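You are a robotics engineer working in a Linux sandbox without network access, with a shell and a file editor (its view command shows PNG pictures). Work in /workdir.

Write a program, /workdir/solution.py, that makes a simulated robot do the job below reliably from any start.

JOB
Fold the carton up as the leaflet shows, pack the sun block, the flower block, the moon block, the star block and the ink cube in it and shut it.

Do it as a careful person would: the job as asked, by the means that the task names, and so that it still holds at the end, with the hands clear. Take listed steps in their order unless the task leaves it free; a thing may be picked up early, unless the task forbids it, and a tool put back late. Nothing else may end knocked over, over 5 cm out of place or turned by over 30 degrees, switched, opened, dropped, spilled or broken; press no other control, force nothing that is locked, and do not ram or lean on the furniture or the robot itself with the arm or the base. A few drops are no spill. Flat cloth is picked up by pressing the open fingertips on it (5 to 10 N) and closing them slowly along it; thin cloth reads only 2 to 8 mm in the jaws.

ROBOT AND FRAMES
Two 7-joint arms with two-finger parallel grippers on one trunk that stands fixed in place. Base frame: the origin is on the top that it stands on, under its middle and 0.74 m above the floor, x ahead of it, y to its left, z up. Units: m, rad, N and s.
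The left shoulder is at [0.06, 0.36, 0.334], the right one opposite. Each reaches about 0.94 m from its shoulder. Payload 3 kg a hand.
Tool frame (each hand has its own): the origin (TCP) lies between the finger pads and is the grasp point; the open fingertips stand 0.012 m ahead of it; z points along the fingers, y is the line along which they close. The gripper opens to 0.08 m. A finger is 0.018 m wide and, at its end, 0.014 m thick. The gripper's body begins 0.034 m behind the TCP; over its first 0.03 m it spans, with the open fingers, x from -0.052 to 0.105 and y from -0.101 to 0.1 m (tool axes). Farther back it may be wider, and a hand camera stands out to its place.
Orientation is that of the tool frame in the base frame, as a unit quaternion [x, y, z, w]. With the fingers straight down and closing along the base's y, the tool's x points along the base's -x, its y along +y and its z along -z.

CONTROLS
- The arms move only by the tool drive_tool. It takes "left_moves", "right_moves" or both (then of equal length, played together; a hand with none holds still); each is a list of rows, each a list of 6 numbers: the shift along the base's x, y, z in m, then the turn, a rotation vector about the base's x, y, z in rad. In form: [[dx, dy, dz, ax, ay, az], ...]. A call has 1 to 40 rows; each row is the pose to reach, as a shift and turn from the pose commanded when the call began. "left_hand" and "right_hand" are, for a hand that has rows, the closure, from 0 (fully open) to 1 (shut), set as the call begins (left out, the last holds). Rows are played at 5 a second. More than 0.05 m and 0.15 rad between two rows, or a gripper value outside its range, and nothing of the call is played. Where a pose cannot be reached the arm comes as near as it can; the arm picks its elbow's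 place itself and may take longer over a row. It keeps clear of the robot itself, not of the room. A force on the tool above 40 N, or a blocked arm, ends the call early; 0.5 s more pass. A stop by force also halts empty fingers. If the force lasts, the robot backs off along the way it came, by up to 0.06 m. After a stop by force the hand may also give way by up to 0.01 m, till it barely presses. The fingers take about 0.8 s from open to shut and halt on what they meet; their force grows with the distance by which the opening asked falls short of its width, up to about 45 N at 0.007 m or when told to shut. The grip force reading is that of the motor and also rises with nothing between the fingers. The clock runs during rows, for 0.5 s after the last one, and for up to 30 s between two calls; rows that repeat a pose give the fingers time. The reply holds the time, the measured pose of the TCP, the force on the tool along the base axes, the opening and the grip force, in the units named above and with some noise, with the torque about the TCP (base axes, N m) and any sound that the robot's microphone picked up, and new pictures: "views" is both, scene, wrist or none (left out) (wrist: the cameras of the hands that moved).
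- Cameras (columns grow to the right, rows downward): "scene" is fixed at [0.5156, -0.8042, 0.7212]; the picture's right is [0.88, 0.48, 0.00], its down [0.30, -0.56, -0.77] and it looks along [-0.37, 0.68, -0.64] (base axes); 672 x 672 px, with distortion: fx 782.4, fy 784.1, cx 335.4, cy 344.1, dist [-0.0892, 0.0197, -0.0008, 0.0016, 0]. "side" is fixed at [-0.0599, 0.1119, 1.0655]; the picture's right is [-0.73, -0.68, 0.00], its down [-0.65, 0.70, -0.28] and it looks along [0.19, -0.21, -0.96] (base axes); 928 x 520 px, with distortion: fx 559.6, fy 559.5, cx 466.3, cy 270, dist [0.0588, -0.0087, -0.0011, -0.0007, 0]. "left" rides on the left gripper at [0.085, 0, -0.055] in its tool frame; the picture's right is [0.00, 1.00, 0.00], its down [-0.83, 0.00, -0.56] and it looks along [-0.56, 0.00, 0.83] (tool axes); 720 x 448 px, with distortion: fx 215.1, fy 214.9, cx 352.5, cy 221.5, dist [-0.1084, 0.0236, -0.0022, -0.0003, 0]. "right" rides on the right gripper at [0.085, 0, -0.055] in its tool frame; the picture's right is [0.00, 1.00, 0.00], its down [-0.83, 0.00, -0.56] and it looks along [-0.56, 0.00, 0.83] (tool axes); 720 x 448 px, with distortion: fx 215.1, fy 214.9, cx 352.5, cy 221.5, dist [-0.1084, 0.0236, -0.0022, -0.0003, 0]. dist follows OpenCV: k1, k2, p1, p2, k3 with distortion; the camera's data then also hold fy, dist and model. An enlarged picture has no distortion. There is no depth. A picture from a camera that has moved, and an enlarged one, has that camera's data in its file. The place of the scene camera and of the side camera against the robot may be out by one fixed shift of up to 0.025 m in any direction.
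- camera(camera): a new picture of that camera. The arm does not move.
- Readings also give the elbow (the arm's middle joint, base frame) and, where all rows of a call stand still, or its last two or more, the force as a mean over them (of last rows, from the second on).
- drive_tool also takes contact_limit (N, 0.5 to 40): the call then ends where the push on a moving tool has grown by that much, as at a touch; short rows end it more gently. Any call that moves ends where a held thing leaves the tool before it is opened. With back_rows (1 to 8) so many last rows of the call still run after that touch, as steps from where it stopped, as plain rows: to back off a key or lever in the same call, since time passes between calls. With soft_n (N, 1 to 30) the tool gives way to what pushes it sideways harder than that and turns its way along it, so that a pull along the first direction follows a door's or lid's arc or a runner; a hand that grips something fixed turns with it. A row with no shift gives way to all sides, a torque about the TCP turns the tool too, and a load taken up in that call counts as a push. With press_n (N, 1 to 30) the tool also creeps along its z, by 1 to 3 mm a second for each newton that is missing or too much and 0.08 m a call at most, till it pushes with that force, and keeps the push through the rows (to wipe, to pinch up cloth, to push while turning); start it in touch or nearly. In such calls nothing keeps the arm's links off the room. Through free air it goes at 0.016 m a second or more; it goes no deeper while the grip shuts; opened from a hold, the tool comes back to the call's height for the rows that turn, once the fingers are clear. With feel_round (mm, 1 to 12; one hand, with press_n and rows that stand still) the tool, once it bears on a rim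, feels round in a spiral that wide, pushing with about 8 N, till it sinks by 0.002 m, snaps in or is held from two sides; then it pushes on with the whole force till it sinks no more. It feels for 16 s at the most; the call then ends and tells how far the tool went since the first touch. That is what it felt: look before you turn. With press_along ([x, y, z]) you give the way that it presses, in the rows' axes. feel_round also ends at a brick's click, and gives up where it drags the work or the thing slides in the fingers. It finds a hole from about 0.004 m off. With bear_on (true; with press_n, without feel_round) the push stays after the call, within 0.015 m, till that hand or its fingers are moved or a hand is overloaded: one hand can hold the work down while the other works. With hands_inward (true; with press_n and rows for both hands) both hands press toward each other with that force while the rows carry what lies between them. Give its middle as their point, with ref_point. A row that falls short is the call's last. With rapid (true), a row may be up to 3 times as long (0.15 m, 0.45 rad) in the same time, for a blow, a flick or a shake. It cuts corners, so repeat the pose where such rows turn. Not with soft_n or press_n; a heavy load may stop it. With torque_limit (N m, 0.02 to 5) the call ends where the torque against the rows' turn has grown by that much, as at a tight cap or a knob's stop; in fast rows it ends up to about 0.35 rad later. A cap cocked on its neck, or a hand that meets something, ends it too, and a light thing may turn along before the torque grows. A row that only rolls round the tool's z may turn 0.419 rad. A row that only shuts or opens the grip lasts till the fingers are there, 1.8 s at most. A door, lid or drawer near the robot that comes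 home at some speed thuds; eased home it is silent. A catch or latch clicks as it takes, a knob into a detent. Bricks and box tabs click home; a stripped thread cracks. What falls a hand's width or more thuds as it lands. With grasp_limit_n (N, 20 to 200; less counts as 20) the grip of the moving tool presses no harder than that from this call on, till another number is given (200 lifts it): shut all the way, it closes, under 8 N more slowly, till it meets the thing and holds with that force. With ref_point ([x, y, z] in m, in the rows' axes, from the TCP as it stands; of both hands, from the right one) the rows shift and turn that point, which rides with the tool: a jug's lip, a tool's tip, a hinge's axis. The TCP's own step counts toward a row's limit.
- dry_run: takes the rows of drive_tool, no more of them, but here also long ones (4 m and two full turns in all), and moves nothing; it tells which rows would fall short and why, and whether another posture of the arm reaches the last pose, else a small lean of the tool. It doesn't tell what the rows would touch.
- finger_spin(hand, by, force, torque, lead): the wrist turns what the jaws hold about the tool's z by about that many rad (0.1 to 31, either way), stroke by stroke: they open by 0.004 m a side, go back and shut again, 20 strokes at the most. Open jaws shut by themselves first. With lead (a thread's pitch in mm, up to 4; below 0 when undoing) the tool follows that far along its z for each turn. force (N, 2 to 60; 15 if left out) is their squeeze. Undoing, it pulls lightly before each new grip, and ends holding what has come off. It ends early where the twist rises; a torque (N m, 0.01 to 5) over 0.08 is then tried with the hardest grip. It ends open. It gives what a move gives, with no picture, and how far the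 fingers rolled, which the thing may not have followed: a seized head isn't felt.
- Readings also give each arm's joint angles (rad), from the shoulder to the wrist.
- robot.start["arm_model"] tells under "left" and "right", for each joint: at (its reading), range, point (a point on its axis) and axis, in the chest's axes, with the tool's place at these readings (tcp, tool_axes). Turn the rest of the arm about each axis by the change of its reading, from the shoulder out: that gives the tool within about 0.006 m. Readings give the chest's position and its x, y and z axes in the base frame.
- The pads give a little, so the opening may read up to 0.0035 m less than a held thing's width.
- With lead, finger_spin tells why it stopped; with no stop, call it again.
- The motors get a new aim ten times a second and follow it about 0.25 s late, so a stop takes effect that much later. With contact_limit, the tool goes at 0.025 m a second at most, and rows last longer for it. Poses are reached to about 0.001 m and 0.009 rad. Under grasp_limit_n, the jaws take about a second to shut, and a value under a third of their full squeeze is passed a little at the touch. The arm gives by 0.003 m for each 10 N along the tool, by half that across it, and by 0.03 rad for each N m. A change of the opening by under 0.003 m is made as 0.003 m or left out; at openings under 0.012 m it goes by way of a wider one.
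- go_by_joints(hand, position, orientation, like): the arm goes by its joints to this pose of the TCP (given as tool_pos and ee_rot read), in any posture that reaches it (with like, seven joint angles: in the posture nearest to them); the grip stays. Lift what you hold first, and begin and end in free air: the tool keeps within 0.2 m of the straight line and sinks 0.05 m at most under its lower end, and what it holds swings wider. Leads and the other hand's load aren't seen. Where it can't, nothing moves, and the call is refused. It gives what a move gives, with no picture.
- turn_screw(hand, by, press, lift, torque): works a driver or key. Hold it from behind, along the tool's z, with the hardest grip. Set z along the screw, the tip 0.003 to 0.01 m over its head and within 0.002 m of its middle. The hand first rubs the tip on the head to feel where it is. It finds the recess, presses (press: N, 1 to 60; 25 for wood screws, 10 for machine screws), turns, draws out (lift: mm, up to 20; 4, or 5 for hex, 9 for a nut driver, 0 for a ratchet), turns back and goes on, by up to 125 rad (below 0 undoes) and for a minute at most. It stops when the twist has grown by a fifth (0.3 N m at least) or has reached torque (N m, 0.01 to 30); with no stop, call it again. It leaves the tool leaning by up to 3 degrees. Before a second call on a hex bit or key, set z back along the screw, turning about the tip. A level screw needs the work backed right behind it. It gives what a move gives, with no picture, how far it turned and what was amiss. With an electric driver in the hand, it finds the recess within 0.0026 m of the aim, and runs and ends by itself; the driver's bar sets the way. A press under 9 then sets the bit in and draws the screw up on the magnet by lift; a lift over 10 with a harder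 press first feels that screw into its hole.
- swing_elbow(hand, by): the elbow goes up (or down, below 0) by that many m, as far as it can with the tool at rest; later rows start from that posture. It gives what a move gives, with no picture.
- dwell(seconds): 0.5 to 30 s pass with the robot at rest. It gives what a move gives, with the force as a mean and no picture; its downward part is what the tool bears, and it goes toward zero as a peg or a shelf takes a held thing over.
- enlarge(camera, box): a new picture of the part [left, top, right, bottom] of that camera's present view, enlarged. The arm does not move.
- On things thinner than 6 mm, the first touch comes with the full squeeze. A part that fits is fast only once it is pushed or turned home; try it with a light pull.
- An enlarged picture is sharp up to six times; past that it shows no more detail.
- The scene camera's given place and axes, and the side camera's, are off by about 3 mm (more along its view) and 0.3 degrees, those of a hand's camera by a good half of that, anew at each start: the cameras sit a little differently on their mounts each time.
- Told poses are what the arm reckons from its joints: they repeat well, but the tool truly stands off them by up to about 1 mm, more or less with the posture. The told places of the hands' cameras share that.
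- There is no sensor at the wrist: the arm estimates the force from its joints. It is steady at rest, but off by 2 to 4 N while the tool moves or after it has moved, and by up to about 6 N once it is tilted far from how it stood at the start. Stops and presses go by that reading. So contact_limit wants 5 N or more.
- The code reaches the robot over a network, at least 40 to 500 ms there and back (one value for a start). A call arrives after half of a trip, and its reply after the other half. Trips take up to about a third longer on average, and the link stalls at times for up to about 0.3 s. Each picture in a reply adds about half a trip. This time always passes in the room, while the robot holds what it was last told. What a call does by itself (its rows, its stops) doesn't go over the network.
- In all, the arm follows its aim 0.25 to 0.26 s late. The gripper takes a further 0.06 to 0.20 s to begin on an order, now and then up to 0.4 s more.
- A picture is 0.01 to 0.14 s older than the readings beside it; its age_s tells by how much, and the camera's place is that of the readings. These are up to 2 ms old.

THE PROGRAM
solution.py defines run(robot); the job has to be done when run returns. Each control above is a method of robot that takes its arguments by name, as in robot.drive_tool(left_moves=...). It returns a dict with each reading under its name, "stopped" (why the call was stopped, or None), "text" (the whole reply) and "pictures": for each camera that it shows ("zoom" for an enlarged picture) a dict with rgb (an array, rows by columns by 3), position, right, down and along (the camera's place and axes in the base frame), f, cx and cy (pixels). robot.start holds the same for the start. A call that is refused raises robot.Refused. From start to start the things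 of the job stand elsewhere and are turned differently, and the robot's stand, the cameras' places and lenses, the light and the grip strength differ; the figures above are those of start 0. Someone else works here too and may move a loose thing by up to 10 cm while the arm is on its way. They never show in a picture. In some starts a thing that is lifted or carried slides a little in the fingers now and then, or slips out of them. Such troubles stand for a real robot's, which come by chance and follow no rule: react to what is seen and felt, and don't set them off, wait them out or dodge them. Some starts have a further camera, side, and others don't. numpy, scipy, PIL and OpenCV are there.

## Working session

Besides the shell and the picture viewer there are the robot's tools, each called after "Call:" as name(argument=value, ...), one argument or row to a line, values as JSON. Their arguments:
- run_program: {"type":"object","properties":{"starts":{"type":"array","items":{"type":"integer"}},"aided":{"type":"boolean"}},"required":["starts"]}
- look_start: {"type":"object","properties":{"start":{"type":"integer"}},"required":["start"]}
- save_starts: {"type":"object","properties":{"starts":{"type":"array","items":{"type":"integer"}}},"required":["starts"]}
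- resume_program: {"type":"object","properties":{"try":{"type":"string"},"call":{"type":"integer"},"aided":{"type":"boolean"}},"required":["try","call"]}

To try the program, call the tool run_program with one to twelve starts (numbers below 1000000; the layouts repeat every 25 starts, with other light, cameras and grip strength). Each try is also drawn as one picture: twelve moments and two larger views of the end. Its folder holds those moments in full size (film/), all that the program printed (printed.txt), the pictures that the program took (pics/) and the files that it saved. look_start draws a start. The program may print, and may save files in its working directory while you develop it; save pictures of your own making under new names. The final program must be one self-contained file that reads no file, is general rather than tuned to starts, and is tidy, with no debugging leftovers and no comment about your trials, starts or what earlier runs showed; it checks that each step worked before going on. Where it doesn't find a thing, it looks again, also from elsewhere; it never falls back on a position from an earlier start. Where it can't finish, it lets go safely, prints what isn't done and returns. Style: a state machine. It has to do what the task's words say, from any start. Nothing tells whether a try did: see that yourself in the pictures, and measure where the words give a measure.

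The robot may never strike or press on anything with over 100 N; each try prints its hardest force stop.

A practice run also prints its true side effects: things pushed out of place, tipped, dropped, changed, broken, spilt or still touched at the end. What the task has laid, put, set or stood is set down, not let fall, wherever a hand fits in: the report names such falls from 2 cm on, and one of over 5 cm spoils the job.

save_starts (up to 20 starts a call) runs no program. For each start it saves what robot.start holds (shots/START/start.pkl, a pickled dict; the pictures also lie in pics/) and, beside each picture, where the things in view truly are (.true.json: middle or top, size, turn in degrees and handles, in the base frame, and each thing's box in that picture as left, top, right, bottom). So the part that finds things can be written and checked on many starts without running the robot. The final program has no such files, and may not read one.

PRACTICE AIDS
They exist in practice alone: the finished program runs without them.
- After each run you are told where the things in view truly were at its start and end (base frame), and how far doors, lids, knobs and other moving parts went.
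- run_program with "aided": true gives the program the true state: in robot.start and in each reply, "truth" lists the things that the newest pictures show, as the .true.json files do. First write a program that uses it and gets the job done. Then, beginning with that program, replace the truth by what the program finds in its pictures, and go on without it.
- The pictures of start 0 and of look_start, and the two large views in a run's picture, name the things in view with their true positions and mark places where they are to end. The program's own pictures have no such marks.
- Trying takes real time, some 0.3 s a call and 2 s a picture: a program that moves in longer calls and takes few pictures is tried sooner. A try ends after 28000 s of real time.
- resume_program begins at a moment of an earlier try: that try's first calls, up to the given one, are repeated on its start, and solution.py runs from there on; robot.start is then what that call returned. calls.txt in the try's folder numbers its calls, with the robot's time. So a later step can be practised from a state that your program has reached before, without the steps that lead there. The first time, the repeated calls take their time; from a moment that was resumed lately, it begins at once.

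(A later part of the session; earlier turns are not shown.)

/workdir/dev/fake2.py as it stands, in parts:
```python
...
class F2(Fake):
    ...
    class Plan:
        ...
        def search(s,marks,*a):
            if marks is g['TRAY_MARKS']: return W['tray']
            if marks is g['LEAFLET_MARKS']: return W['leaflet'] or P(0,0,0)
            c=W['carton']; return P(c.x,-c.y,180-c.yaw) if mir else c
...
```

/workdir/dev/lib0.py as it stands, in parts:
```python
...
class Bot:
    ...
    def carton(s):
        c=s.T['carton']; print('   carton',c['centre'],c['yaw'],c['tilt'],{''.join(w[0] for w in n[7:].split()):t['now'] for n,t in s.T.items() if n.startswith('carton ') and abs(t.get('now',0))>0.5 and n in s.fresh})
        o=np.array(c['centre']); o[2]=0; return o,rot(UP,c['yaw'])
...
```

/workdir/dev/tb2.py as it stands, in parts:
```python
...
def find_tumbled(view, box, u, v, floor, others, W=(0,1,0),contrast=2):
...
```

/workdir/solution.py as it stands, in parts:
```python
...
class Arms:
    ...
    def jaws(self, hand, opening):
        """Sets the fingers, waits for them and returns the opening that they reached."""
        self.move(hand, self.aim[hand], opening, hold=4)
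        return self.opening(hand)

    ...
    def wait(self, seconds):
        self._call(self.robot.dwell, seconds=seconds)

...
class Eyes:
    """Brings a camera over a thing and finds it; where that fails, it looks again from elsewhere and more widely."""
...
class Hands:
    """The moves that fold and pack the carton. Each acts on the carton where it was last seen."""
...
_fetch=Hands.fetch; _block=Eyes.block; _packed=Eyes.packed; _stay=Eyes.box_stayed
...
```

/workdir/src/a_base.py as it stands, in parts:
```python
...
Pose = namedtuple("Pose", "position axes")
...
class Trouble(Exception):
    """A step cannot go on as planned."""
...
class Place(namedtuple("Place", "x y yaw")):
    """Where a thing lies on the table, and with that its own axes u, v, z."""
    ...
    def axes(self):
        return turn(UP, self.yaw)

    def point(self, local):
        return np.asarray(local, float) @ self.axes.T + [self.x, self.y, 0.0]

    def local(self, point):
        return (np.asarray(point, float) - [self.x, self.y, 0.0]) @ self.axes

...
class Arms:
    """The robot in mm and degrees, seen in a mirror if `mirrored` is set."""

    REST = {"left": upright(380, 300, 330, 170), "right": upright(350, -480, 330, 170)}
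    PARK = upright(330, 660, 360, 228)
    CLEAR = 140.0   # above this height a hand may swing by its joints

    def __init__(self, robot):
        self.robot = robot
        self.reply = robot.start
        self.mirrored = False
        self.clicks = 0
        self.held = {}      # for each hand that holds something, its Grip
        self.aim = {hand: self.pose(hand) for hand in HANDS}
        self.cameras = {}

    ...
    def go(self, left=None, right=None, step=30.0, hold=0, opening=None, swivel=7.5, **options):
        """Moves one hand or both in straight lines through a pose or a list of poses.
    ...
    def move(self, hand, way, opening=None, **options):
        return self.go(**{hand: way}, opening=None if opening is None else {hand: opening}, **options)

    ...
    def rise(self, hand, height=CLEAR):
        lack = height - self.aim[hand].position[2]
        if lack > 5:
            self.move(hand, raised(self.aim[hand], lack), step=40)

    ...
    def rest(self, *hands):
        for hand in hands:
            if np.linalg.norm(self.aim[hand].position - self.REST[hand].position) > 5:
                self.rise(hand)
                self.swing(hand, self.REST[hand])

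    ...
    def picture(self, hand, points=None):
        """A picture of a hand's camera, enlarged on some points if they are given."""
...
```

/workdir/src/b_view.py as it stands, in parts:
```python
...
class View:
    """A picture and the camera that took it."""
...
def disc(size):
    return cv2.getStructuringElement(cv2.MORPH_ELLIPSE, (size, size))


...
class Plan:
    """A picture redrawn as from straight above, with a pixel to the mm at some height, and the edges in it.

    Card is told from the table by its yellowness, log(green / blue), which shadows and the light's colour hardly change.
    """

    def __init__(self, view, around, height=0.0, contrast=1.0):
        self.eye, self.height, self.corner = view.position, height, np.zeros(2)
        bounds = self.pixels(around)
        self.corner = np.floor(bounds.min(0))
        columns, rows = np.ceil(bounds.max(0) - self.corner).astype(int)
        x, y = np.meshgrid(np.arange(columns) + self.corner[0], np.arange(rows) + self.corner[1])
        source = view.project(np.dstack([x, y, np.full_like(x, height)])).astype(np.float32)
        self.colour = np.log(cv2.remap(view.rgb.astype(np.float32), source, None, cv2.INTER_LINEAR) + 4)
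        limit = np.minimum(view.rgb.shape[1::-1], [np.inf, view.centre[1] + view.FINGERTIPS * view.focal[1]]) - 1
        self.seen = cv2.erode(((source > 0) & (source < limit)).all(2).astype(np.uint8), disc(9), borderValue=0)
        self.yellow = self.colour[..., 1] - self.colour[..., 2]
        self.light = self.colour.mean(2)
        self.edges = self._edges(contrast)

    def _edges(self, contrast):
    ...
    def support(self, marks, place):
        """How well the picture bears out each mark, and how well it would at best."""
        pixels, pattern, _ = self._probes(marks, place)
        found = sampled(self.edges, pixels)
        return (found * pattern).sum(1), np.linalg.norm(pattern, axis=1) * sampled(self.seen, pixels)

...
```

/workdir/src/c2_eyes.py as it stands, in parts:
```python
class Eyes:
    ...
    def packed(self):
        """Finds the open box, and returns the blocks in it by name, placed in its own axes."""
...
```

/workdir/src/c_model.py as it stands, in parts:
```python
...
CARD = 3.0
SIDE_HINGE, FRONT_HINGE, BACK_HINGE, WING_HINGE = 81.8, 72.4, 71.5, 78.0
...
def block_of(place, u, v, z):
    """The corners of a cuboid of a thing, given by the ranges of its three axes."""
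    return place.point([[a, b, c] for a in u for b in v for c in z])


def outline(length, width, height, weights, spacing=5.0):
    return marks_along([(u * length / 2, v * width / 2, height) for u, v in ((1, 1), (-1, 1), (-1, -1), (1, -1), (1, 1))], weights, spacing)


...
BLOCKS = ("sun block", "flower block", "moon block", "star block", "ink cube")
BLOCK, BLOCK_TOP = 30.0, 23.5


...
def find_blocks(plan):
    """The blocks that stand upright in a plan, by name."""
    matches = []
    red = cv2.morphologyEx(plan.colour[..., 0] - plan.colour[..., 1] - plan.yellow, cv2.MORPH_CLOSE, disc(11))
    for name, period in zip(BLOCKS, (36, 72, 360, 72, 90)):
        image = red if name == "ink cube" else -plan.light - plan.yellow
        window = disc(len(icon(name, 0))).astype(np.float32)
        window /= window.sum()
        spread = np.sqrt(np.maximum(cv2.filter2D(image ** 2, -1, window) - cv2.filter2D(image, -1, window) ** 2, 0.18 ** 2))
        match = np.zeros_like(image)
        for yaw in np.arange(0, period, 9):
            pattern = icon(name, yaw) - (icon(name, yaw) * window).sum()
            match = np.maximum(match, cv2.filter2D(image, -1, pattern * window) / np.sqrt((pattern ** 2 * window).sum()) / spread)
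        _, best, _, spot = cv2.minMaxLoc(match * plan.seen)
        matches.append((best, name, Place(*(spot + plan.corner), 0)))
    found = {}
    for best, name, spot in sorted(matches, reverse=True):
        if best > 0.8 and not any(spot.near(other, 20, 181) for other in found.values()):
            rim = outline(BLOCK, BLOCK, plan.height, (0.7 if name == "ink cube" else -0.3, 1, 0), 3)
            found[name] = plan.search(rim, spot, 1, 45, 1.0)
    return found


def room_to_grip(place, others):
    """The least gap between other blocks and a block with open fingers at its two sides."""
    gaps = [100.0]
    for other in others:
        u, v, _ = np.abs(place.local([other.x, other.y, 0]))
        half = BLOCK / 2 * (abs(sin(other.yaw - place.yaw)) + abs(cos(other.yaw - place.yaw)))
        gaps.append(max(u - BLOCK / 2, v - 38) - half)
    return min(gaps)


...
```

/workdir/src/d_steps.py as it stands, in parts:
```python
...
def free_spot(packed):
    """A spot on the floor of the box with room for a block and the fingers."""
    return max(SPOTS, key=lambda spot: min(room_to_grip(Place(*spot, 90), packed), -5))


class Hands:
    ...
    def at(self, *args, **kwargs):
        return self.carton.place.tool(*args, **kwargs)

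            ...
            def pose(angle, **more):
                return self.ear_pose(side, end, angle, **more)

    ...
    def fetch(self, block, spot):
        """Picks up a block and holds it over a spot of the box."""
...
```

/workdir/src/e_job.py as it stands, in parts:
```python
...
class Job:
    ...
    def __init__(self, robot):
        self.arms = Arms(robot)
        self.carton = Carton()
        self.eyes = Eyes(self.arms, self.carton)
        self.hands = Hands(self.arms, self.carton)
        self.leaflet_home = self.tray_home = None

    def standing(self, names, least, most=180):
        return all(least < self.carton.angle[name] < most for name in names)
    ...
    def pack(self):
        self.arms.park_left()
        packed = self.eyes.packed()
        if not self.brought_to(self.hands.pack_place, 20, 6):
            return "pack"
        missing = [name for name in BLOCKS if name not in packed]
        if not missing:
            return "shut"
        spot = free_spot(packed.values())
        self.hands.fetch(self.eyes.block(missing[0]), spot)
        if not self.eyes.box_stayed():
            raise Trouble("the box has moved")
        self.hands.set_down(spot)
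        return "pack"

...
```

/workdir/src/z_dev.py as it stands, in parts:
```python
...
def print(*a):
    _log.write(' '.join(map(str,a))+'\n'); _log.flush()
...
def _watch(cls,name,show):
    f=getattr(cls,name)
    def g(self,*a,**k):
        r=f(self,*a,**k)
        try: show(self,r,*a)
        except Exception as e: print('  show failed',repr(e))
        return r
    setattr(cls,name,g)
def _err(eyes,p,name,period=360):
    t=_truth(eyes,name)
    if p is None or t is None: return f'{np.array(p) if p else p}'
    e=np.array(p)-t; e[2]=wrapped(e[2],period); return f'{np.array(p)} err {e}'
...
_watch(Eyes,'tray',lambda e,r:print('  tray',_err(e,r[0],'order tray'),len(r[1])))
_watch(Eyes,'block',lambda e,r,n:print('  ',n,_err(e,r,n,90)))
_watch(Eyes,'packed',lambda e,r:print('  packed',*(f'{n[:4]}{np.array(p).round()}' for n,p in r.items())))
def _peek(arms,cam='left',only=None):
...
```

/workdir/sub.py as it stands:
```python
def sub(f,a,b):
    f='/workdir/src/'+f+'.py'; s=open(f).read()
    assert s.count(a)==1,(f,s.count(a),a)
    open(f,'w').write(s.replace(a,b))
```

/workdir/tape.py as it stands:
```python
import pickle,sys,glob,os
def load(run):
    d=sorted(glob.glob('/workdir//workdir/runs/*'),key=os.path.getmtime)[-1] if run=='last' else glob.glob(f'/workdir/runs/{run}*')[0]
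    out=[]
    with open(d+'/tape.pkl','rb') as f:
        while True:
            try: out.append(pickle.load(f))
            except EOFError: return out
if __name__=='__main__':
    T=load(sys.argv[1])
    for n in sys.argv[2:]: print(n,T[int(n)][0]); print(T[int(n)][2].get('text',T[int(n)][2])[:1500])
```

```bash
cd /workdir; python3 dev/tb2.py 1 2 0 v | grep " in " | cut -c1-45; grep -h " block \[\| cube \[" runs/08[359]_*/log.txt runs/104_*/log.txt | awk '{gsub(/\[/," "); y=$4+0; if(y<204||y>220)print}' | head; grep -c "stayed True" runs/106_*/log.txt | tr '\n' ' ' | sed 's/runs.106_start//g; s/.log.txt//g'; grep -H "stayed False" runs/106_*/log.txt; for s in 218 205 313; do ./pk 106_start$s | grep -v "DROP\|forced\|CLOSE\|packed" | head -24 | cut -c1-120; done
```

```text
['1', '2', '0', 'v'] out best: 0.53 0.58 0.59
218#319 t90 in  | 0.88 e  2 | 0.53 e184 | 0.4
311#398 t90 in  | 0.88 e  3 | 0.53 e174 | 0.5
312#354 t180 in  | 0.69 e  5 | 0.56 e180 | 0.
312#397 t90 in  | 0.75 e  5 | 0.56 e211 | 0.5
313#319 t90 in  | 0.88 e  1 | 0.54 e186 | 0.4
314#352 t90 in  | 0.88 e  4 | 0.56 e166 | 0.5
315#338 t90 in  | 0.90 e  1 | 0.56 e174 | 0.4
316#353 t90 in  | 0.87 e  4 | 0.54 e175 | 0.4
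317#307 t90 in  | 0.87 e  1 | 0.54 e174 | 0.4
   sun block   58.5 221.5 272.4] err  -0.5  9.5  2.4]
   sun block   58.5 221.2 272.7] err  -0.5  9.2  2.7]
205:1 218:1 302:0 311:0 312:1 313:0 314:2 315:2 316:2 317:1 401:0 424:0 #281 STATE pack
#287    sun block [ 72. 213. 270.] err [-2.  1.  0.]
#319   LOST sun block [0.292, -0.007, 0.018] [0.03, 0.03, 0.02] -94.0 90 [-24.8 -37.7   0. ]
#319 Trouble: the sun block is not to be seen
#330    flower block [132.4 212.5 272.3] err [-2.6  0.5  2.3]
#350   LOST flower block [0.225, 0.154, 0.01] [0.03, 0.03, 0.02] 160.0 180 [   2.7 -215.6    0. ]
#352 Trouble: the flower block is not to be seen
#363    moon block [255.  213.  179.9] err [-1.   1.  -0.1]
#381    moon block [266.6  99.1 194.4] err [-3.4  0.1  0.4]
#387 drive r=308,-51,25 F=-1,-0,3 op=29 STOP stopped in row 14 :  changed by as much as was asked
#396    star block [316.8 212.8 181. ] err [-0.2  0.8  1. ]
#416   LOST star block [0.22, 0.067, 0.01] [0.03, 0.03, 0.02] 14.0 180 [  40.1 -136.9    0. ]
#418 Trouble: the star block is not to be seen
#429    ink cube [192.4 213.2 268.6] err [-2.6  1.2 -1.4]
#449 Trouble: the ink cube has moved
#463 Trouble: the ink cube has moved
#477 Trouble: the ink cube has moved
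#491 Trouble: the ink cube has moved
#505 Trouble: the ink cube has moved
#519 Trouble: the ink cube has moved
#533 Trouble: the ink cube has moved
#547 Trouble: the ink cube has moved
#551 Not done: pack; shut the lid; push the box back; put the tray back; put the leaflet back
#316 STATE pack
#322    sun block [ 70.4 211.5 272.1] err [0.4 0.5 2.1]
#352   LOST sun block [0.234, 0.148, 0.015] [0.03, 0.03, 0.02] -75.0 90 [  -6.4 -203.6    0. ]
#354 Trouble: the sun block is not to be seen
#365    flower block [131.4 211.5 272.1] err [0.4 0.5 2.1]
#383    flower block [264.9 100.6 194.5] err [-3.1 -1.4 -0.5]
#385 drive r=264,101,41 F=1,1,-0 op=47 STOP stopped in row 2 :  changed by as much as was asked
#385 Trouble: a finger came down on a block
#397    flower block [264.9 100.8 194.3] err [-3.1 -1.2 -0.7]
#412    moon block [252. 211. 180.] err [-1. -1.  0.]
#432   LOST moon block [0.221, 0.061, 0.01] [0.03, 0.03, 0.02] 14.0 180 [  43.3 -127.2    0. ]
#434 Trouble: the moon block is not to be seen
#445    star block [313.8 211.2 181.1] err [-0.2 -0.8  1.1]
#465 Trouble: the star block has moved
#479 Trouble: the star block has moved
#493 Trouble: the star block has moved
#507 Trouble: the star block has moved
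#521 Trouble: the star block has moved
#535 Trouble: the star block has moved
#549 Trouble: the star block has moved
#563 Trouble: the star block has moved
#577 Trouble: the star block has moved
#581 Not done: pack; shut the lid; push the box back; put the tray back; put the leaflet back
#281 STATE pack
#287    sun block [ 69.4 212.4 272.7] err [-1.6  0.4  2.7]
#319   LOST sun block [0.297, -0.008, 0.018] [0.03, 0.03, 0.02] -78.0 90 [-27.9 -37.1   0. ]
#319 Trouble: the sun block is not to be seen
#330    flower block [130.  212.  270.1] err [-2.   0.   0.1]
#350 drive r=402,-98,68 F=-0,-0,-2 op=30 STOP stopped in row 3 :  changed by as much as was asked
#350 Trouble: a finger came down on the side wall
#363 drive r=401,-97,66 F=-1,0,-1 op=30 STOP stopped in row 4 :  changed by as much as was asked
#363 Trouble: a finger came down on the side wall
#376 drive r=401,-97,64 F=-1,1,-2 op=30 STOP stopped in row 4 :  changed by as much as was asked
#376 Trouble: a finger came down on the side wall
#389 drive r=402,-97,61 F=-1,1,-1 op=30 STOP stopped in row 4 :  changed by as much as was asked
#389 Trouble: a finger came down on the side wall
#402 drive r=402,-98,57 F=-1,-0,-1 op=30 STOP stopped in row 5 :  changed by as much as was asked
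#402 Trouble: a finger came down on the side wall
#415 drive r=401,-98,52 F=-1,-0,-2 op=30 STOP stopped in row 5 :  changed by as much as was asked
#415 Trouble: a finger came down on the side wall
#428 drive r=401,-98,47 F=-3,0,-1 op=30 STOP stopped in row 5 :  changed by as much as was asked
#428 Trouble: a finger came down on the side wall
#441 drive r=401,-98,47 F=-2,-1,-0 op=30 STOP stopped in row 5 :  changed by as much as was asked
#441 Trouble: a finger came down on the side wall
#454 drive r=401,-97,48 F=-1,-0,-1 op=30 STOP stopped in row 5 :  changed by as much as was asked
#454 Trouble: a finger came down on the side wall
#467 drive r=401,-98,48 F=-1,-0,-1 op=30 STOP stopped in row 5 :  changed by as much as was asked
```

```bash
cd /workdir; grep -l "sun block \[ 58.5" runs/*/log.txt; for r in $(grep -l "sun block \[ 58.5" runs/*/log.txt); do ./pk $(basename $(dirname $r)) | head -24; done; ./lg 106_start313 331 352 | cut -c1-130 | sed 's/fw=89.*|/|/'
```

```text
runs/083_start204/log.txt
#265 STATE pack
#267   see [277.2 -43.2 195.1] q=0.59 | err [-3.8  7.8  0.1] f:68
#267   packed
#270 drive r=59,216,85 F=-2,-2,-0 op=48 right hand out of reach, approached as far as the arm can: row 7 (row 7: the arm would meet the robot's body; 
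#273    sun block [ 58.5 221.5 272.4] err [-0.5  9.5  2.4]
#274 drive r=60,216,85 F=-1,-2,-1 op=48 right hand out of reach, approached as far as the arm can: row 1 (row 1: the arm would meet the robot's body; 
#276 drive r=60,216,85 F=-1,-2,-1 op=48 right hand out of reach, approached as far as the arm can: row 1 (row 1: the arm would meet the robot's body; 
#278 drive r=60,216,85 F=-1,-2,-1 op=48 right hand out of reach, approached as far as the arm can: row 1 (row 1: the arm would meet the robot's body; 
#278 TROUBLE pack: a pose was out of reach
#281 drive r=59,206,161 F=0,-2,0 op=68 right hand out of reach, approached as far as the arm can: row 2 (row 2: the arm would meet the other arm; shor
#283 drive r=59,206,161 F=0,-2,0 op=68 right hand out of reach, approached as far as the arm can: row 1 (row 1: the arm would meet the other arm; shor
#285 drive r=59,206,161 F=0,-2,0 op=68 right hand out of reach, approached as far as the arm can: row 1 (row 1: the arm would meet the other arm; shor
#288   see [286.2 -49.5 195.3] q=0.65 | err [5.2 1.5 0.3] f:68
#290   see [277.  -43.5 195. ] q=0.60 | err [-4.   7.5 -0. ] f:68
#290   packed
#293 drive r=65,215,89 F=1,-2,0 op=48 right hand out of reach, approached as far as the arm can: row 7 (row 7: the arm would meet the robot's body; sh
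#295 drive r=65,215,90 F=0,-0,-2 op=48 right hand out of reach, approached as far as the arm can: row 1 (row 1: the arm would meet the robot's body; s
#297 drive r=65,215,89 F=0,-0,-2 op=48 right hand out of reach, approached as far as the arm can: row 1 (row 1: the arm would meet the robot's body; s
#297 TROUBLE pack: a pose was out of reach
#300 drive r=65,206,156 F=0,-1,-2 op=68 right hand out of reach, approached as far as the arm can: row 1 (row 1: the arm would meet the other arm; sho
#302 drive r=65,206,156 F=0,-1,-2 op=68 right hand out of reach, approached as far as the arm can: row 1 (row 1: the arm would meet the other arm; sho
#304 drive r=65,206,156 F=0,-1,-2 op=68 right hand out of reach, approached as far as the arm can: row 1 (row 1: the arm would meet the other arm; sho
#307   see [286.  -49.8 195.2] q=0.66 | err [5.  1.2 0.2] f:68
#309   see [277.5 -42.8 195.1] q=0.57 | err [-3.5  8.2  0.1] f:68
/workdir/runs/106_start313
#331 drive r=130,209,49 F=-0,-1,-1 op=47
#332 drive r=130,209,25 F=-1,0,-1 op=47
#333 drive r=130,209,25 F=-1,0,-1 op=29
#334 drive r=234,12,89 F=-0,2,-2 op=29
#335 drive r=234,12,89 F=-1,1,-2 op=44
#336 dwell
  DROP flower block -76
Trouble while trying to pack: forced
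#337 drive r=234,12,89 F=-1,1,-2 op=64
#338 drive r=236,4,133 F=-1,1,-2 op=64
#339 drive r=236,4,140 F=-1,1,-2 op=64
#340 go_by r=350,-480,330 F=-1,0,-2 op=64
STATE pack
#341 go_by r=306,-95,273 F=-1,0,-1 op=64
#342 enlar
  see [318.2 -89.5 187.9] q=0.53 | err [ 0.2 -1.5
#343 go_by r=340,-137,273 F=-0,1,-0 op=64
#344 enlar
  see [318.5 -89.2 188.3] q=0.54 | err [ 0.5 -1.2
#345 drive r=325,-134,183 F=0,1,-0 op=64
#346 enlar
  see [317.  -88.8 187.7] q=0.65 | err [-1.  -0.8
  packed
#347 go_by l=380,300,330 F=1,1,0 op=16
#348 go_by r=401,-97,140 F=-2,-0,-1 op=64
#349 drive r=402,-97,83 F=-0,1,-1 op=30
#350 drive r=402,-98,68 F=-0,-0,-2 op=30 STOP stopped in row 3 (right hand): the force on the tool changed by as much as was asked
Trouble while trying to pack: a finger came down on the side wall
#351 drive r=402,-98,68 F=-0,-0,-1 op=50
#352 drive r=400,-98,114 F=-1,0,-2 op=50
```

```bash
cd /workdir; sed -n '/def box_stayed/,$p' src/c2_eyes.py; sed -n '/def back_off/,/def picture/p' src/a_base.py; ls bak
```

```text
    def box_stayed(self):
        """Tells whether the open box is still where it was, by a look past the block in the right hand."""
        box = self.carton.place
        area = block_of(box, (-130, 130), (-120, 100), (0, 50))
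        plan = Plan(self.arms.picture("right", area), area)
        return plan.search(self.carton.marks(box.local(plan.eye), self.carton.angle), box, 40, 8).near(box, 12, 5)

    def packed(self):
        """Finds the open box, and returns the blocks in it by name, placed in its own axes."""
        if np.linalg.norm(self.carton.place.local(self.arms.aim["right"].position)[:2]) > 150:
            self.look((), "right")
        guess = self.carton.place
        area = block_of(guess, (-110, 110), (-100, 100), (0, 50))
        self.arms.go(right=guess.tool((0, 45, 170), 90))
        view = self.arms.picture("right", area)
        if not (self._fit(view, area, (), 20) and self.carton.place.near(guess, 15, 6)):
            self.look((), "right")
            raise Trouble("the box has moved")
        box = self.carton.place
        inside = {name: Place(*box.local([block.x, block.y, 0])[:2], block.yaw - box.yaw)
                  for name, block in find_blocks(Plan(view, area, BLOCK_TOP)).items()}
        return {name: block for name, block in inside.items() if abs(block.x) < SIDE_HINGE and abs(block.y) < BACK_HINGE}

    def block(self, name):
        """Finds a block and leaves the open right hand over it; the place that it returns is turned as the hand is."""
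        arms = self.arms
        for wider in self._viewpoints("right", upright(200, 170, 200, 270), "pick"):
            area = block_of(Place(190, 200, 0), (-210 - wider, 210 + wider), (-110 - 2 * wider, 110 + wider), (0, 25))
            blocks = find_blocks(Plan(arms.picture("right", area), area, BLOCK_TOP))
            if name in blocks:
                break
        else:
            raise Trouble(f"the {name} is not to be seen")
        box = self.carton.place
        wall = [Place(*box.point((u, BLOCK / 2 - FRONT_HINGE, 0))[:2], box.yaw) for u in range(-70, 71, 20)]
        block = turned_for_grip(blocks.pop(name), [*blocks.values(), *wall])
        arms.go(right=block.tool((0, 0, 70), 0, pick_lean(block, box)), opening={"right": 48})
        area = block_of(block, (-50, 50), (-50, 50), (0, 25))
        close = find_blocks(Plan(arms.picture("right", area), area, BLOCK_TOP)).get(name)
        if close is None:
            raise Trouble(f"the {name} has moved")
        return close._replace(yaw=block.yaw + wrapped(close.yaw - block.yaw, 90))


    def back_off(self):
        """Returns a block that is still held to where it was taken, lets go of everything and takes the hands away."""
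        blocks = {hand: grip.taken_at for hand, grip in self.held.items() if self.opening(hand) > 15}
        self.held.clear()
        for hand, home in blocks.items():
            with suppress(Trouble):
                self.rise(hand, home.position[2] + 70)
                self.move(hand, raised(home, 70))
            with suppress(Trouble):
                self.move(hand, raised(self.aim[hand], home.position[2] - self.aim[hand].position[2]), step=5, contact_limit=8)
        busy = [hand for hand in HANDS if self.aim[hand].position[2] < 300]
        for hand in busy:
            with suppress(Trouble):
                self.jaws(hand, min(FULLY_OPEN, self.opening(hand) + 20))
                pose = self.aim[hand]
                self.move(hand, Pose(pose.position - 45 * pose.axes[:, 2], pose.axes), step=12)
        for hand in 2 * busy[::-1]:
            with suppress(Trouble):
                self.rest(hand)

    def picture(self, hand, points=None):
src_0610
src_0640
src_0750
src_0855
src_0910
src_1040
src_1120
```

```bash
cd /workdir; python3 - <<'E'
from sub import sub
sub('a_base','''                self.move(hand, Pose(pose.position - 45 * pose.axes[:, 2], pose.axes), step=12)
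        for hand in 2 * busy[::-1]:
            with suppress(Trouble):
                self.rest(hand)
''','''                self.move(hand, Pose(pose.position - 45 * pose.axes[:, 2], pose.axes), step=12)
        for hand in 2 * busy[::-1]:
            with suppress(Trouble):
                self.rise(hand, self.OVER_LID)
            with suppress(Trouble):
                self.rest(hand)
''')
sub('a_base','''    CLEAR = 140.0   # above this height a hand may swing by its joints
''','''    CLEAR = 140.0       # above this height a hand may swing by its joints
    OVER_LID = 260.0    # the same, where it may have to pass a raised lid
''')
sub('b_view','''    Card is told from the table by its yellowness, log(green / blue), which shadows and the light's colour hardly change.
    """

    def __init__(self, view, around, height=0.0, contrast=1.0):''','''    Card is told from the table by its yellowness, log(green / blue), which shadows and the light's colour hardly change.
    With `darken_red`, the pink rubber of a block stands out against wood.
    """

    def __init__(self, view, around, height=0.0, contrast=1.0, darken_red=0.0):''')
sub('b_view','''        self.light = self.colour.mean(2)
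''','''        self.red = self.colour[..., 0] - self.colour[..., 1]
        self.light = self.colour.mean(2) - darken_red * self.red
''')
sub('c_model','''cv2.morphologyEx(plan.colour[..., 0] - plan.colour[..., 1] - plan.yellow, cv2.MORPH_CLOSE, disc(11))''','''cv2.morphologyEx(plan.red - plan.yellow, cv2.MORPH_CLOSE, disc(11))''')
sub('b_view','''        self.colour = np.log(''','''        colour = np.log(''')
sub('b_view','''        self.yellow = self.colour[..., 1] - self.colour[..., 2]
        self.red = self.colour[..., 0] - self.colour[..., 1]
        self.light = self.colour.mean(2) - darken_red * self.red
''','''        self.red, self.yellow = colour[..., 0] - colour[..., 1], colour[..., 1] - colour[..., 2]
        self.light = colour.mean(2) - darken_red * self.red
''')
sub('c_model','''BLOCK, BLOCK_TOP = 30.0, 23.5
''','''BLOCK, BLOCK_HEIGHT = 30.0, 20.0
BLOCK_TOP = BLOCK_HEIGHT + 3.5      # on the tray or in the box
''')
sub('c_model','''def room_to_grip(place, others):''','''def find_tumbled(view, box, u, v, others):
    """The best match, as quality and place, for a block that lies upside down or on a side within ranges of the box's axes."""
    plan = Plan(view, block_of(box, u, v, (BLOCK_TOP,)), BLOCK_TOP, darken_red=2)
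    middle = Place(*box.point((np.mean(u), np.mean(v), 0))[:2], box.yaw)
    row, column = np.indices(plan.seen.shape)
    spots = np.dstack([column + plan.corner[0], row + plan.corner[1], 0 * row])
    free = (np.abs(middle.local(spots)) <= [np.ptp(u) / 2, np.ptp(v) / 2, 0]).all(2)
    for other in others:
        free &= np.abs(other.local(spots)).max(2) > BLOCK / 2 + 3
    plan.edges *= free[..., None]
    matches = []
    for depth, height in ((BLOCK, BLOCK_HEIGHT), (BLOCK_HEIGHT, BLOCK)):
        rim = outline(BLOCK, depth, height + CARD / 2, (0, 1, 0), 2.5)
        place = plan.search(rim, middle, np.divide(free.shape[::-1], 2), 90, 2.0)
        matches.append((plan.support(rim, place)[0].mean(), place))
    return max(matches)


def room_to_grip(place, others):''')
sub('c2_eyes','''    def packed(self):
        """Finds the open box, and returns the blocks in it by name, placed in its own axes."""
''','''    def packed(self, lifted):
        """Finds the open box, and returns the blocks in it by name, placed in its own axes.

        A block that has been lifted may have slipped and no longer show its picture.
        """
        self.arms.rise("right", 75)
''')
sub('c2_eyes','''        inside = {name: Place(*box.local([block.x, block.y, 0])[:2], block.yaw - box.yaw)
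                  for name, block in find_blocks(Plan(view, area, BLOCK_TOP)).items()}
        return {name: block for name, block in inside.items() if abs(block.x) < SIDE_HINGE and abs(block.y) < BACK_HINGE}

    def block(self, name):
        """Finds a block and leaves the open right hand over it; the place that it returns is turned as the hand is."""
        arms = self.arms
''','''        inside = {name: block for name, block in find_blocks(Plan(view, area, BLOCK_TOP)).items()
                  if (np.abs(box.local([block.x, block.y, 0])) < [SIDE_HINGE, BACK_HINGE, 1]).all()}
        for name in lifted:
            if name not in inside:
                quality, block = find_tumbled(view, box, (-79, 79), (-66, 66), inside.values())
                if quality > 0.63:
                    inside[name] = block
        return {name: Place(*box.local([block.x, block.y, 0])[:2], block.yaw - box.yaw) for name, block in inside.items()}

    def block(self, name, lifted):
        """Finds a block and leaves the open right hand over it; the place that it returns is turned as the hand is."""
        arms, box, tumbled = self.arms, self.carton.place, []
''')
sub('c2_eyes','''            blocks = find_blocks(Plan(arms.picture("right", area), area, BLOCK_TOP))
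            if name in blocks:
                break
        else:
            raise Trouble(f"the {name} is not to be seen")
        box = self.carton.place
''','''            view = arms.picture("right", area)
            blocks = find_blocks(Plan(view, area, BLOCK_TOP))
            if name in blocks:
                break
            if name in lifted:
                tumbled.append(find_tumbled(view, box, (-110, 130), (-240, -74), blocks.values()))
        else:
            quality, blocks[name] = max(tumbled, default=(0, None))
            if quality < 0.5:
                raise Trouble(f"the {name} is not to be seen")
''')
sub('c2_eyes','''        close = find_blocks(Plan(arms.picture("right", area), area, BLOCK_TOP)).get(name)
        if close is None:
            raise Trouble(f"the {name} has moved")
''','''        close = find_blocks(Plan(arms.picture("right", area), area, BLOCK_TOP)).get(name, block)
''')
sub('e_job','''        self.leaflet_home = self.tray_home = None
''','''        self.leaflet_home = self.tray_home = None
        self.lifted = []
''')
sub('e_job','''self.eyes.packed()''','''self.eyes.packed(self.lifted)''')
sub('e_job','''        spot = free_spot(packed.values())
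        self.hands.fetch(self.eyes.block(missing[0]), spot)
''','''        name, spot = missing[0], free_spot(packed.values())
        block = self.eyes.block(name, self.lifted)
        self.lifted.append(name)
        self.hands.fetch(block, spot)
''')
sub('d_steps','''        arms = self.arms
        arms.go(right=self.at((*spot, 11.5), 90, 12), step=5, hold=1, contact_limit=12)''','''        arms = self.arms
        arms.go(right=self.at((*spot, 44), 90, 12), step=16)
        arms.go(right=self.at((*spot, 11.5), 90, 12), step=5, hold=1, contact_limit=12)''')
sub('z_dev','''lambda e,r,n:print('  ',n,_err(e,r,n,90)))''','''lambda e,r,n,*a:print('  ',n,_err(e,r,n,90)))''')
sub('z_dev','''_watch(Eyes,'packed',lambda e,r:''','''_watch(Eyes,'packed',lambda e,r,*a:''')
E
grep -n "\.colour" src/*.py
cat > dev/tb3.py <<'E'
exec(open('/workdir/dev/tb.py').read().split('def pic')[0])
import time
good=[];bad=[];ins=[]
for e in pickle.load(open('/workdir/dev/tb.pkl','rb')):
    box,t=Place(*e['box']),Place(*e['truth']); others=[Place(*p) for p in e['others']]; inside=box.local([t.x,t.y,0])[1]>-70; R=[]; t0=time.time()
    for pc,u,v in [(e['inbox'],(-79,79),(-66,66))]+[(p,(-110,130),(-240,-74)) for p in e['far'] if not inside]:
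        q,p=find_tumbled(View(pc,np.eye(3),e['shift']),box,u,v,others); R.append((q,np.hypot(p.x-t.x,p.y-t.y)))
    if inside: ins.append(R[0])
    else: good.append(max(R[1:])); bad.append(R[0][0])
f=lambda L:' '.join(f'{q:.2f}/{e:.0f}' for q,e in sorted(L))
print('out',f(good)); print('in',f(ins)); print('false in',np.sort(bad).round(2),time.time()-t0)
E
python3 dev/tb3.py
```

```text
out 0.54/3 0.57/2 0.59/4 0.60/2 0.65/2 0.67/5 0.67/5 0.71/2 0.72/0 0.72/2 0.73/2 0.74/2 0.75/1 0.76/3 0.76/2 0.77/6 0.79/3
in 0.68/19 0.69/4 0.70/4 0.72/19 0.87/3 0.88/3 0.89/2 0.90/2 0.90/2
false in [0.43 0.44 0.46 0.47 0.48 0.48 0.49 0.49 0.49 0.5  0.5  0.51 0.51 0.53
 0.54 0.54 0.55] 0.8700356483459473
```

```bash
cd /workdir; sed -i 's/(-79,79),(-66,66)/(-79,79),(-74,66)/' dev/tb3.py; python3 dev/tb3.py; sed -i 's/(-79, 79), (-66, 66)/(-79, 79), (-74, 66)/' src/c2_eyes.py; ./lg 106_start401 232 262 | cut -c1-110
```

```text
out 0.54/3 0.57/2 0.59/4 0.60/2 0.65/2 0.67/5 0.67/5 0.71/2 0.72/0 0.72/2 0.73/2 0.74/2 0.75/1 0.76/3 0.76/2 0.77/6 0.79/3
in 0.69/4 0.70/4 0.87/3 0.89/2 0.89/2 0.89/2 0.90/2 0.90/2 0.90/1
false in [0.43 0.45 0.46 0.48 0.49 0.49 0.49 0.49 0.5  0.5  0.5  0.51 0.53 0.53
 0.55 0.55 0.58] 0.9195504188537598
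/workdir/runs/106_start401
#232 drive r=252,46,93 F=0,-1,-3 op=50
STATE fold_front
STATE fold_wings
#233 drive l=386,210,140 F=-0,1,-2 op=32
#234 go_by l=350,480,330 F=0,-2,-2 op=32
#235 drive r=252,46,140 F=1,2,-2 op=50
#236 go_by r=287,150,260 F=0,1,-3 op=50
#237 enlar
  see [ 263.  -116.8  179.4] q=0.55 fw=89 wt=86 iw=94 ns=89 nfe=90 nbe=90 fs=89 ffe=90 fbe=85 | err [ 1.  -0.8
#238 go_by r=380,-300,330 F=-0,2,-0 op=50
#239 go_by l=346,138,140 F=1,-0,-2 op=32
#240 drive l=346,138,83 F=-0,0,-0 op=32
#241 drive l=345,138,45 F=0,-2,-0 op=32
#242 drive l=345,138,45 F=1,-2,-0 op=3
#243 drive l=334,-35,46 F=0,0,-2 op=3
#244 drive l=334,-35,47 F=-0,-0,-2 op=30
STATE fold_wings
#245 drive l=334,-35,140 F=1,-2,-1 op=30
#246 go_by l=350,480,330 F=1,1,0 op=30
#247 go_by r=277,55,260 F=2,2,-2 op=50
#248 enlar
  see [253.2  57.  179.3] q=0.56 fw=89 wt=86 iw=94 ns=89 nfe=90 nbe=90 fs=89 ffe=90 fbe=85 | err [ 0.2 -1.   0
#249 go_by r=126,141,140 F=0,-1,-0 op=50
#250 drive r=126,141,138 F=-1,-1,1 op=16
#251 go_by l=395,144,140 F=-1,-0,-1 op=30
#252 drive l=395,145,138 F=1,1,-1 op=16
#253 drive l=384,144,17 F=1,-0,-1 op=16 r=117,142,17 F=0,1,-2 op=16
#254 drive l=384,145,11 F=2,-0,-1 op=16 r=118,142,12 F=0,0,-1 op=16
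#255 drive l=377,145,17 F=3,-2,-1 op=16 r=125,141,18 F=-1,-0,-5 op=16
#256 drive l=377,144,26 F=4,-0,-2 op=16 r=125,141,30 F=-3,-1,-4 op=16
#257 drive l=376,145,27 F=13,1,-0 op=16 r=125,141,29 F=-10,-2,-4 op=16
#258 drive l=376,145,27 F=18,1,0 op=16 r=125,141,28 F=-15,-2,-4 op=16
#259 drive l=375,144,28 F=21,1,-1 op=16 r=125,141,29 F=-18,-3,-3 op=16
#260 drive l=372,144,28 F=19,0,3 op=16 r=128,142,31 F=-18,-2,1 op=16
#261 dwell
#262 drive l=382,145,12 F=-0,-0,-1 op=16 r=120,142,13 F=0,1,-0 op=16
```

```bash
cd /workdir; cat > dev/x4.py <<'E'
_n=[0]; _fetch=Hands.fetch; _stay=Eyes.box_stayed; _block=Eyes.block
_V=[-150,-83,-68,None,-76,-60]
def _seed(arms): return int(abs(arms.robot.start['right_tool_pos'][0])*1e4)
def _fetch2(self,block,spot):
    arms=self.arms; _n[0]+=1; s=_seed(arms); go=arms.go
    if _n[0] not in (1+s%3,4+s//3%3): return _fetch(self,block,spot)
    def g(left=None,right=None,**kw):
        if kw.get('step')!=24: return go(left,right,**kw)
        v=_V[(s//9+_n[0])%6]
        if v==-150: go(right=[right[0],self.at((spot[0],v,38),90,12)],**kw)
        else: go(right=right[:-1]+[self.at((spot[0],spot[1] if v is None else v,76),90,12)],**kw)
        arms.jaws('right',44); arms.wait(1); print('  DROP',v); raise Trouble('forced')
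    arms.go=g
    try: _fetch(self,block,spot)
    finally: arms.go=go
Hands.fetch=_fetch2
def _stay2(self):
    r=_stay(self); print('  stayed',r); return r and _n[0]!=7
Eyes.box_stayed=_stay2
E
./mk; cat dev/x4.py >> solution.py; python3 -m py_compile solution.py; mkdir -p bak/src_1320; cp src/* bak/src_1320/
```

```text
ok None
```

Call:
run_program(
  starts=[319,320,321,322,323,325,327,328,329,332,426,449],
  aided=true,
)

```text
start 319: the program ran to its end; ended at 1164 s after 502 calls; force stops 0; side effects: order tray was pushed out of place; ink cube was let fall 4 cm into its place; picture: runs/107_start319/film.png
truly, at the start (base frame, m): carton middle [0.179, -0.134, 0.002], turned 173.0 degrees; sun block middle [0.048, 0.152, 0.014], turned -92.0 degrees; carton inside top [0.179, -0.136, 0.003], turned 173.0 degrees; flower block middle [0.109, 0.149, 0.014], turned -92.0 degrees; moon block middle [0.231, 0.145, 0.014], turned -92.0 degrees; star block middle [0.292, 0.143, 0.014], turned -92.0 degrees; ink cube middle [0.17, 0.147, 0.014], turned -92.0 degrees; box folding leaflet middle [0.514, -0.087, 0.133], turned -89.0 degrees; yellow t-shirt middle [0.481, 0.349, 0.036], its own corners (two of the hem, then the upper outer ends) [[0.402, 0.345, 0.005], [0.474, 0.353, 0.005], [0.53, 0.251, 0.005], [0.426, 0.426, 0.005]], the middle of its top edge [0.565, 0.326, 0.009], 20% lying open; blue basket middle [0.478, 0.34, 0.04], turned -90.0 degrees; carton left front ear middle [0.297, -0.051, 0.002], turned to -0.0 degrees (shut 90.0, open 0.0); carton left side middle [0.284, -0.148, 0.002], turned to -0.0 degrees (shut 90.0, open 0.0); carton left back ear middle [0.271, -0.243, 0.002], turned to 0.0 degrees (shut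 90.0, open 0.0); carton front wall middle [0.191, -0.039, 0.002], turned to -0.0 degrees (shut 90.0, open 0.0); carton wall top middle [0.195, -0.011, 0.002], turned to -0.0 degrees (shut 90.0, open 0.0); carton inner wall middle [0.199, 0.016, 0.002], turned to 0.0 degrees (shut 90.0, open 0.0)
truly, at the end (base frame, m): carton middle [0.282, -0.048, 0.002], turned -165.0 degrees; sun block middle [0.302, -0.008, 0.013], turned -77.0 degrees; carton inside top [0.282, -0.05, 0.003], turned -165.0 degrees; flower block middle [0.246, -0.016, 0.013], turned 105.0 degrees; moon block middle [0.311, -0.043, 0.013], turned 14.0 degrees; star block middle [0.257, -0.057, 0.013], turned 15.0 degrees; ink cube middle [0.269, 0.001, 0.032], turned 4.0 degrees; carton lid flap middle [0.339, -0.267, 0.112], turned to 68.8 degrees (shut 90.0, open 0.0); fabric ink pad middle [0.506, -0.572, 0.015], turned -84.0 degrees; folded yellow t-shirt middle [0.163, -0.585, 0.031], turned -89.0 degrees; carton right lid wing middle [0.25, -0.227, 0.077], turned to 91.5 degrees (shut 90.0, open 0.0); carton lid middle [0.325, -0.214, 0.059], turned to -0.3 degrees (shut 90.0, open 0.0); folded yellow t-shirt middle [0.173, -0.581, 0.01], turned -91.0 degrees; fabric stamp middle [0.51, -0.65, 0.035], turned -90.0 degrees; green tray middle [0.508, -0.61, 0.008], turned -87.0 degrees; carton left lid wing middle [0.397, -0.189, 0.077], turned to 94.1 degrees (shut 90.0, open 0.0)
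truly, parts that move: carton left front ear turns from 90 (shut) to 0 (open) degrees: -0 at the start, -3.4 to 142.8 on the way, 89.6 at the end; carton left side turns from 90 (shut) to 0 (open) degrees: -0 at the start, -0 to 137.1 on the way, 89.9 at the end; carton left back ear turns from 90 (shut) to 0 (open) degrees: 0 at the start, -3.5 to 143.2 on the way, 84.7 at the end; carton front wall turns from 90 (shut) to 0 (open) degrees: -0 at the start, -0 to 90.6 on the way, 89.4 at the end; carton wall top turns from 90 (shut) to 0 (open) degrees: -0 at the start, -0.3 to 97.3 on the way, 91.7 at the end; carton inner wall turns from 90 (shut) to 0 (open) degrees: 0 at the start, 0 to 107.4 on the way, 87.5 at the end; carton left lid wing turns from 90 (shut) to 0 (open) degrees: 0 at the start, 0 to 157.7 on the way, 94.1 at the end; carton lid flap turns from 90 (shut) to 0 (open) degrees: 0 at the start, 0 to 116.6 on the way, 68.8 at the end

start 320: the program ran to its end; ended at 1169 s after 463 calls; force stops 0; side effects: moon block was let fall 5 cm into its place; picture: runs/107_start320/film.png
truly, at the start (base frame, m): carton middle [0.244, -0.093, 0.002], turned -165.0 degrees; sun block middle [0.041, 0.163, 0.014], turned -95.0 degrees; carton inside top [0.245, -0.095, 0.003], turned -165.0 degrees; flower block middle [0.102, 0.158, 0.014], turned -95.0 degrees; moon block middle [0.223, 0.149, 0.014], turned -95.0 degrees; star block middle [0.284, 0.144, 0.014], turned -95.0 degrees; ink cube middle [0.162, 0.153, 0.014], turned -95.0 degrees; yellow t-shirt middle [0.481, 0.35, 0.036], its own corners (two of the hem, then the upper outer ends) [[0.402, 0.345, 0.005], [0.474, 0.353, 0.005], [0.53, 0.251, 0.005],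 [0.426, 0.426, 0.005]], the middle of its top edge [0.565, 0.327, 0.009], 20% lying open; box folding leaflet middle [0.515, -0.046, 0.133], turned -88.0 degrees; blue basket middle [0.478, 0.34, 0.04], turned -90.0 degrees
truly, at the end (base frame, m): carton middle [0.196, -0.066, 0.002], turned -165.0 degrees; carton inside top [0.196, -0.068, 0.003], turned -165.0 degrees; flower block middle [0.157, -0.038, 0.013], turned -76.0 degrees; star block middle [0.201, -0.097, 0.013], turned 15.0 degrees; box folding leaflet middle [0.517, -0.044, 0.133], turned -88.0 degrees; fabric ink pad middle [0.506, -0.572, 0.015], turned -84.0 degrees; folded yellow t-shirt middle [0.163, -0.585, 0.031], turned -89.0 degrees; folded yellow t-shirt middle [0.173, -0.581, 0.01], turned -91.0 degrees; fabric stamp middle [0.51, -0.65, 0.035], turned -90.0 degrees; green tray middle [0.508, -0.61, 0.008], turned -87.0 degrees; carton left back ear middle [0.265, -0.118, 0.026], turned to 89.4 degrees (shut 90.0, open 0.0); carton left lid wing middle [0.272, -0.051, 0.029], turned to 87.9 degrees (shut 90.0, open 0.0); carton left side middle [0.275, -0.045, 0.026], turned to 89.6 degrees (shut 90.0, open 0.0); carton lid middle [0.197, -0.073, 0.048], turned to 94.5 degrees (shut 90.0, open 0.0)
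truly, parts that move: carton left side turns from 90 (shut) to 0 (open) degrees: -0 at the start, -0 to 134.6 on the way, 89.6 at the end; carton left front ear turns from 90 (shut) to 0 (open) degrees: -0 at the start, -0.4 to 140.3 on the way, 89.6 at the end; carton left back ear turns from 90 (shut) to 0 (open) degrees: 0 at the start, -0.5 to 140.2 on the way, 89.4 at the end; carton lid flap turns from 90 (shut) to 0 (open) degrees: 0 at the start, 0 to 115.2 on the way, 85.1 at the end; carton front wall turns from 90 (shut) to 0 (open) degrees: -0 at the start, -0 to 90.6 on the way, 89.4 at the end; carton wall top turns from 90 (shut) to 0 (open) degrees: -0 at the start, -0.3 to 97.8 on the way, 90 at the end; carton inner wall turns from 90 (shut) to 0 (open) degrees: 0 at the start, 0 to 106 on the way, 89.1 at the end; carton right front ear turns from 90 (shut) to 0 (open) degrees: -0 at the start, -0.2 to 152.3 on the way, 89.6 at the end

start 321: the program ran to its end; ended at 1164 s after 483 calls; force stops 0; side effects: none; picture: runs/107_start321/film.png
truly, at the start (base frame, m): carton middle [0.152, -0.149, 0.002], turned 166.0 degrees; sun block middle [0.024, 0.11, 0.014], turned -82.0 degrees; carton inside top [0.152, -0.151, 0.003], turned 166.0 degrees; flower block middle [0.084, 0.119, 0.014], turned -82.0 degrees; moon block middle [0.205, 0.137, 0.014], turned -82.0 degrees; star block middle [0.265, 0.145, 0.014], turned -82.0 degrees; ink cube middle [0.144, 0.128, 0.014], turned -82.0 degrees; box folding leaflet middle [0.432, -0.184, 0.133], turned -102.0 degrees; yellow t-shirt middle [0.481, 0.349, 0.036], its own corners (two of the hem, then the upper outer ends) [[0.402, 0.345, 0.005], [0.474, 0.353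, 0.005], [0.53, 0.251, 0.005], [0.426, 0.426, 0.005]], the middle of its top edge [0.565, 0.326, 0.009], 20% lying open; blue basket middle [0.478, 0.34, 0.04], turned -90.0 degrees; carton left front ear middle [0.278, -0.08, 0.002], turned to -0.0 degrees (shut 90.0, open 0.0); carton left side middle [0.255, -0.174, 0.002], turned to -0.0 degrees (shut 90.0, open 0.0); carton left back ear middle [0.232, -0.267, 0.002], turned to 0.0 degrees (shut 90.0, open 0.0)
truly, at the end (base frame, m): carton middle [0.194, -0.065, 0.002], turned -167.0 degrees; sun block middle [0.212, -0.02, 0.013], turned -167.0 degrees; carton inside top [0.195, -0.067, 0.003], turned -167.0 degrees; flower block middle [0.158, -0.037, 0.013], turned -78.0 degrees; moon block middle [0.222, -0.064, 0.018], turned 13.0 degrees; star block middle [0.166, -0.073, 0.013], turned 12.0 degrees; ink cube middle [0.201, -0.103, 0.013], turned -78.0 degrees; box folding leaflet middle [0.438, -0.182, 0.133], turned -102.0 degrees; fabric ink pad middle [0.506, -0.572, 0.015], turned -84.0 degrees; folded yellow t-shirt middle [0.163, -0.585, 0.031], turned -89.0 degrees; folded yellow t-shirt middle [0.173, -0.581, 0.01], turned -91.0 degrees; fabric stamp middle [0.51, -0.65, 0.035], turned -90.0 degrees; green tray middle [0.508, -0.61, 0.008], turned -87.0 degrees; carton left lid wing middle [0.269, -0.053, 0.033], turned to 92.8 degrees (shut 90.0, open 0.0); carton left back ear middle [0.262, -0.12, 0.026], turned to 89.4 degrees (shut 90.0, open 0.0); carton left side middle [0.274, -0.047, 0.026], turned to 89.4 degrees (shut 90.0, open 0.0)
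truly, parts that move: carton left front ear turns from 90 (shut) to 0 (open) degrees: -0 at the start, -2.3 to 143.4 on the way, 89.6 at the end; carton left side turns from 90 (shut) to 0 (open) degrees: -0 at the start, -0 to 136.2 on the way, 89.4 at the end; carton left back ear turns from 90 (shut) to 0 (open) degrees: 0 at the start, -2.4 to 142.5 on the way, 89.4 at the end; carton left lid wing turns from 90 (shut) to 0 (open) degrees: 0 at the start, 0 to 155.9 on the way, 92.8 at the end; carton inner wall turns from 90 (shut) to 0 (open) degrees: 0 at the start, 0 to 110 on the way, 89 at the end; carton wall top turns from 90 (shut) to 0 (open) degrees: -0 at the start, -0.2 to 98.2 on the way, 90.1 at the end; carton front wall turns from 90 (shut) to 0 (open) degrees: -0 at the start, -0 to 90.6 on the way, 89.4 at the end; carton lid flap turns from 90 (shut) to 0 (open) degrees: 0 at the start, 0 to 116.6 on the way, 87.4 at the end

start 322: the program ran to its end; ended at 1215 s after 471 calls; force stops 0; side effects: block star was dropped, not set down; star block was let fall 6 cm into its place; picture: runs/107_start322/film.png
truly, at the start (base frame, m): carton middle [0.179, -0.177, 0.002], turned -152.0 degrees; sun block middle [0.042, 0.123, 0.014], turned -95.0 degrees; carton inside top [0.18, -0.179, 0.003], turned -152.0 degrees; flower block middle [0.102, 0.117, 0.014], turned -95.0 degrees; moon block middle [0.224, 0.105, 0.014], turned -95.0 degrees; star block middle [0.284, 0.099, 0.014], turned -95.0 degrees; ink cube middle [0.163, 0.111, 0.014], turned -95.0 degrees; box folding leaflet middle [0.482, -0.206, 0.133], turned -79.0 degrees; yellow t-shirt middle [0.481, 0.3, 0.036], its own corners (two of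 the hem, then the upper outer ends) [[0.402, 0.295, 0.005], [0.474, 0.303, 0.005], [0.53, 0.201, 0.005], [0.426, 0.376, 0.005]], the middle of its top edge [0.565, 0.277, 0.009], 20% lying open; blue basket middle [0.478, 0.29, 0.04], turned -90.0 degrees; carton left lid wing middle [0.354, -0.299, 0.002], turned to 0.0 degrees (shut 90.0, open 0.0); carton left back ear middle [0.318, -0.211, 0.002], turned to 0.0 degrees (shut 90.0, open 0.0); carton left side middle [0.272, -0.127, 0.002], turned to -0.0 degrees (shut 90.0, open 0.0)
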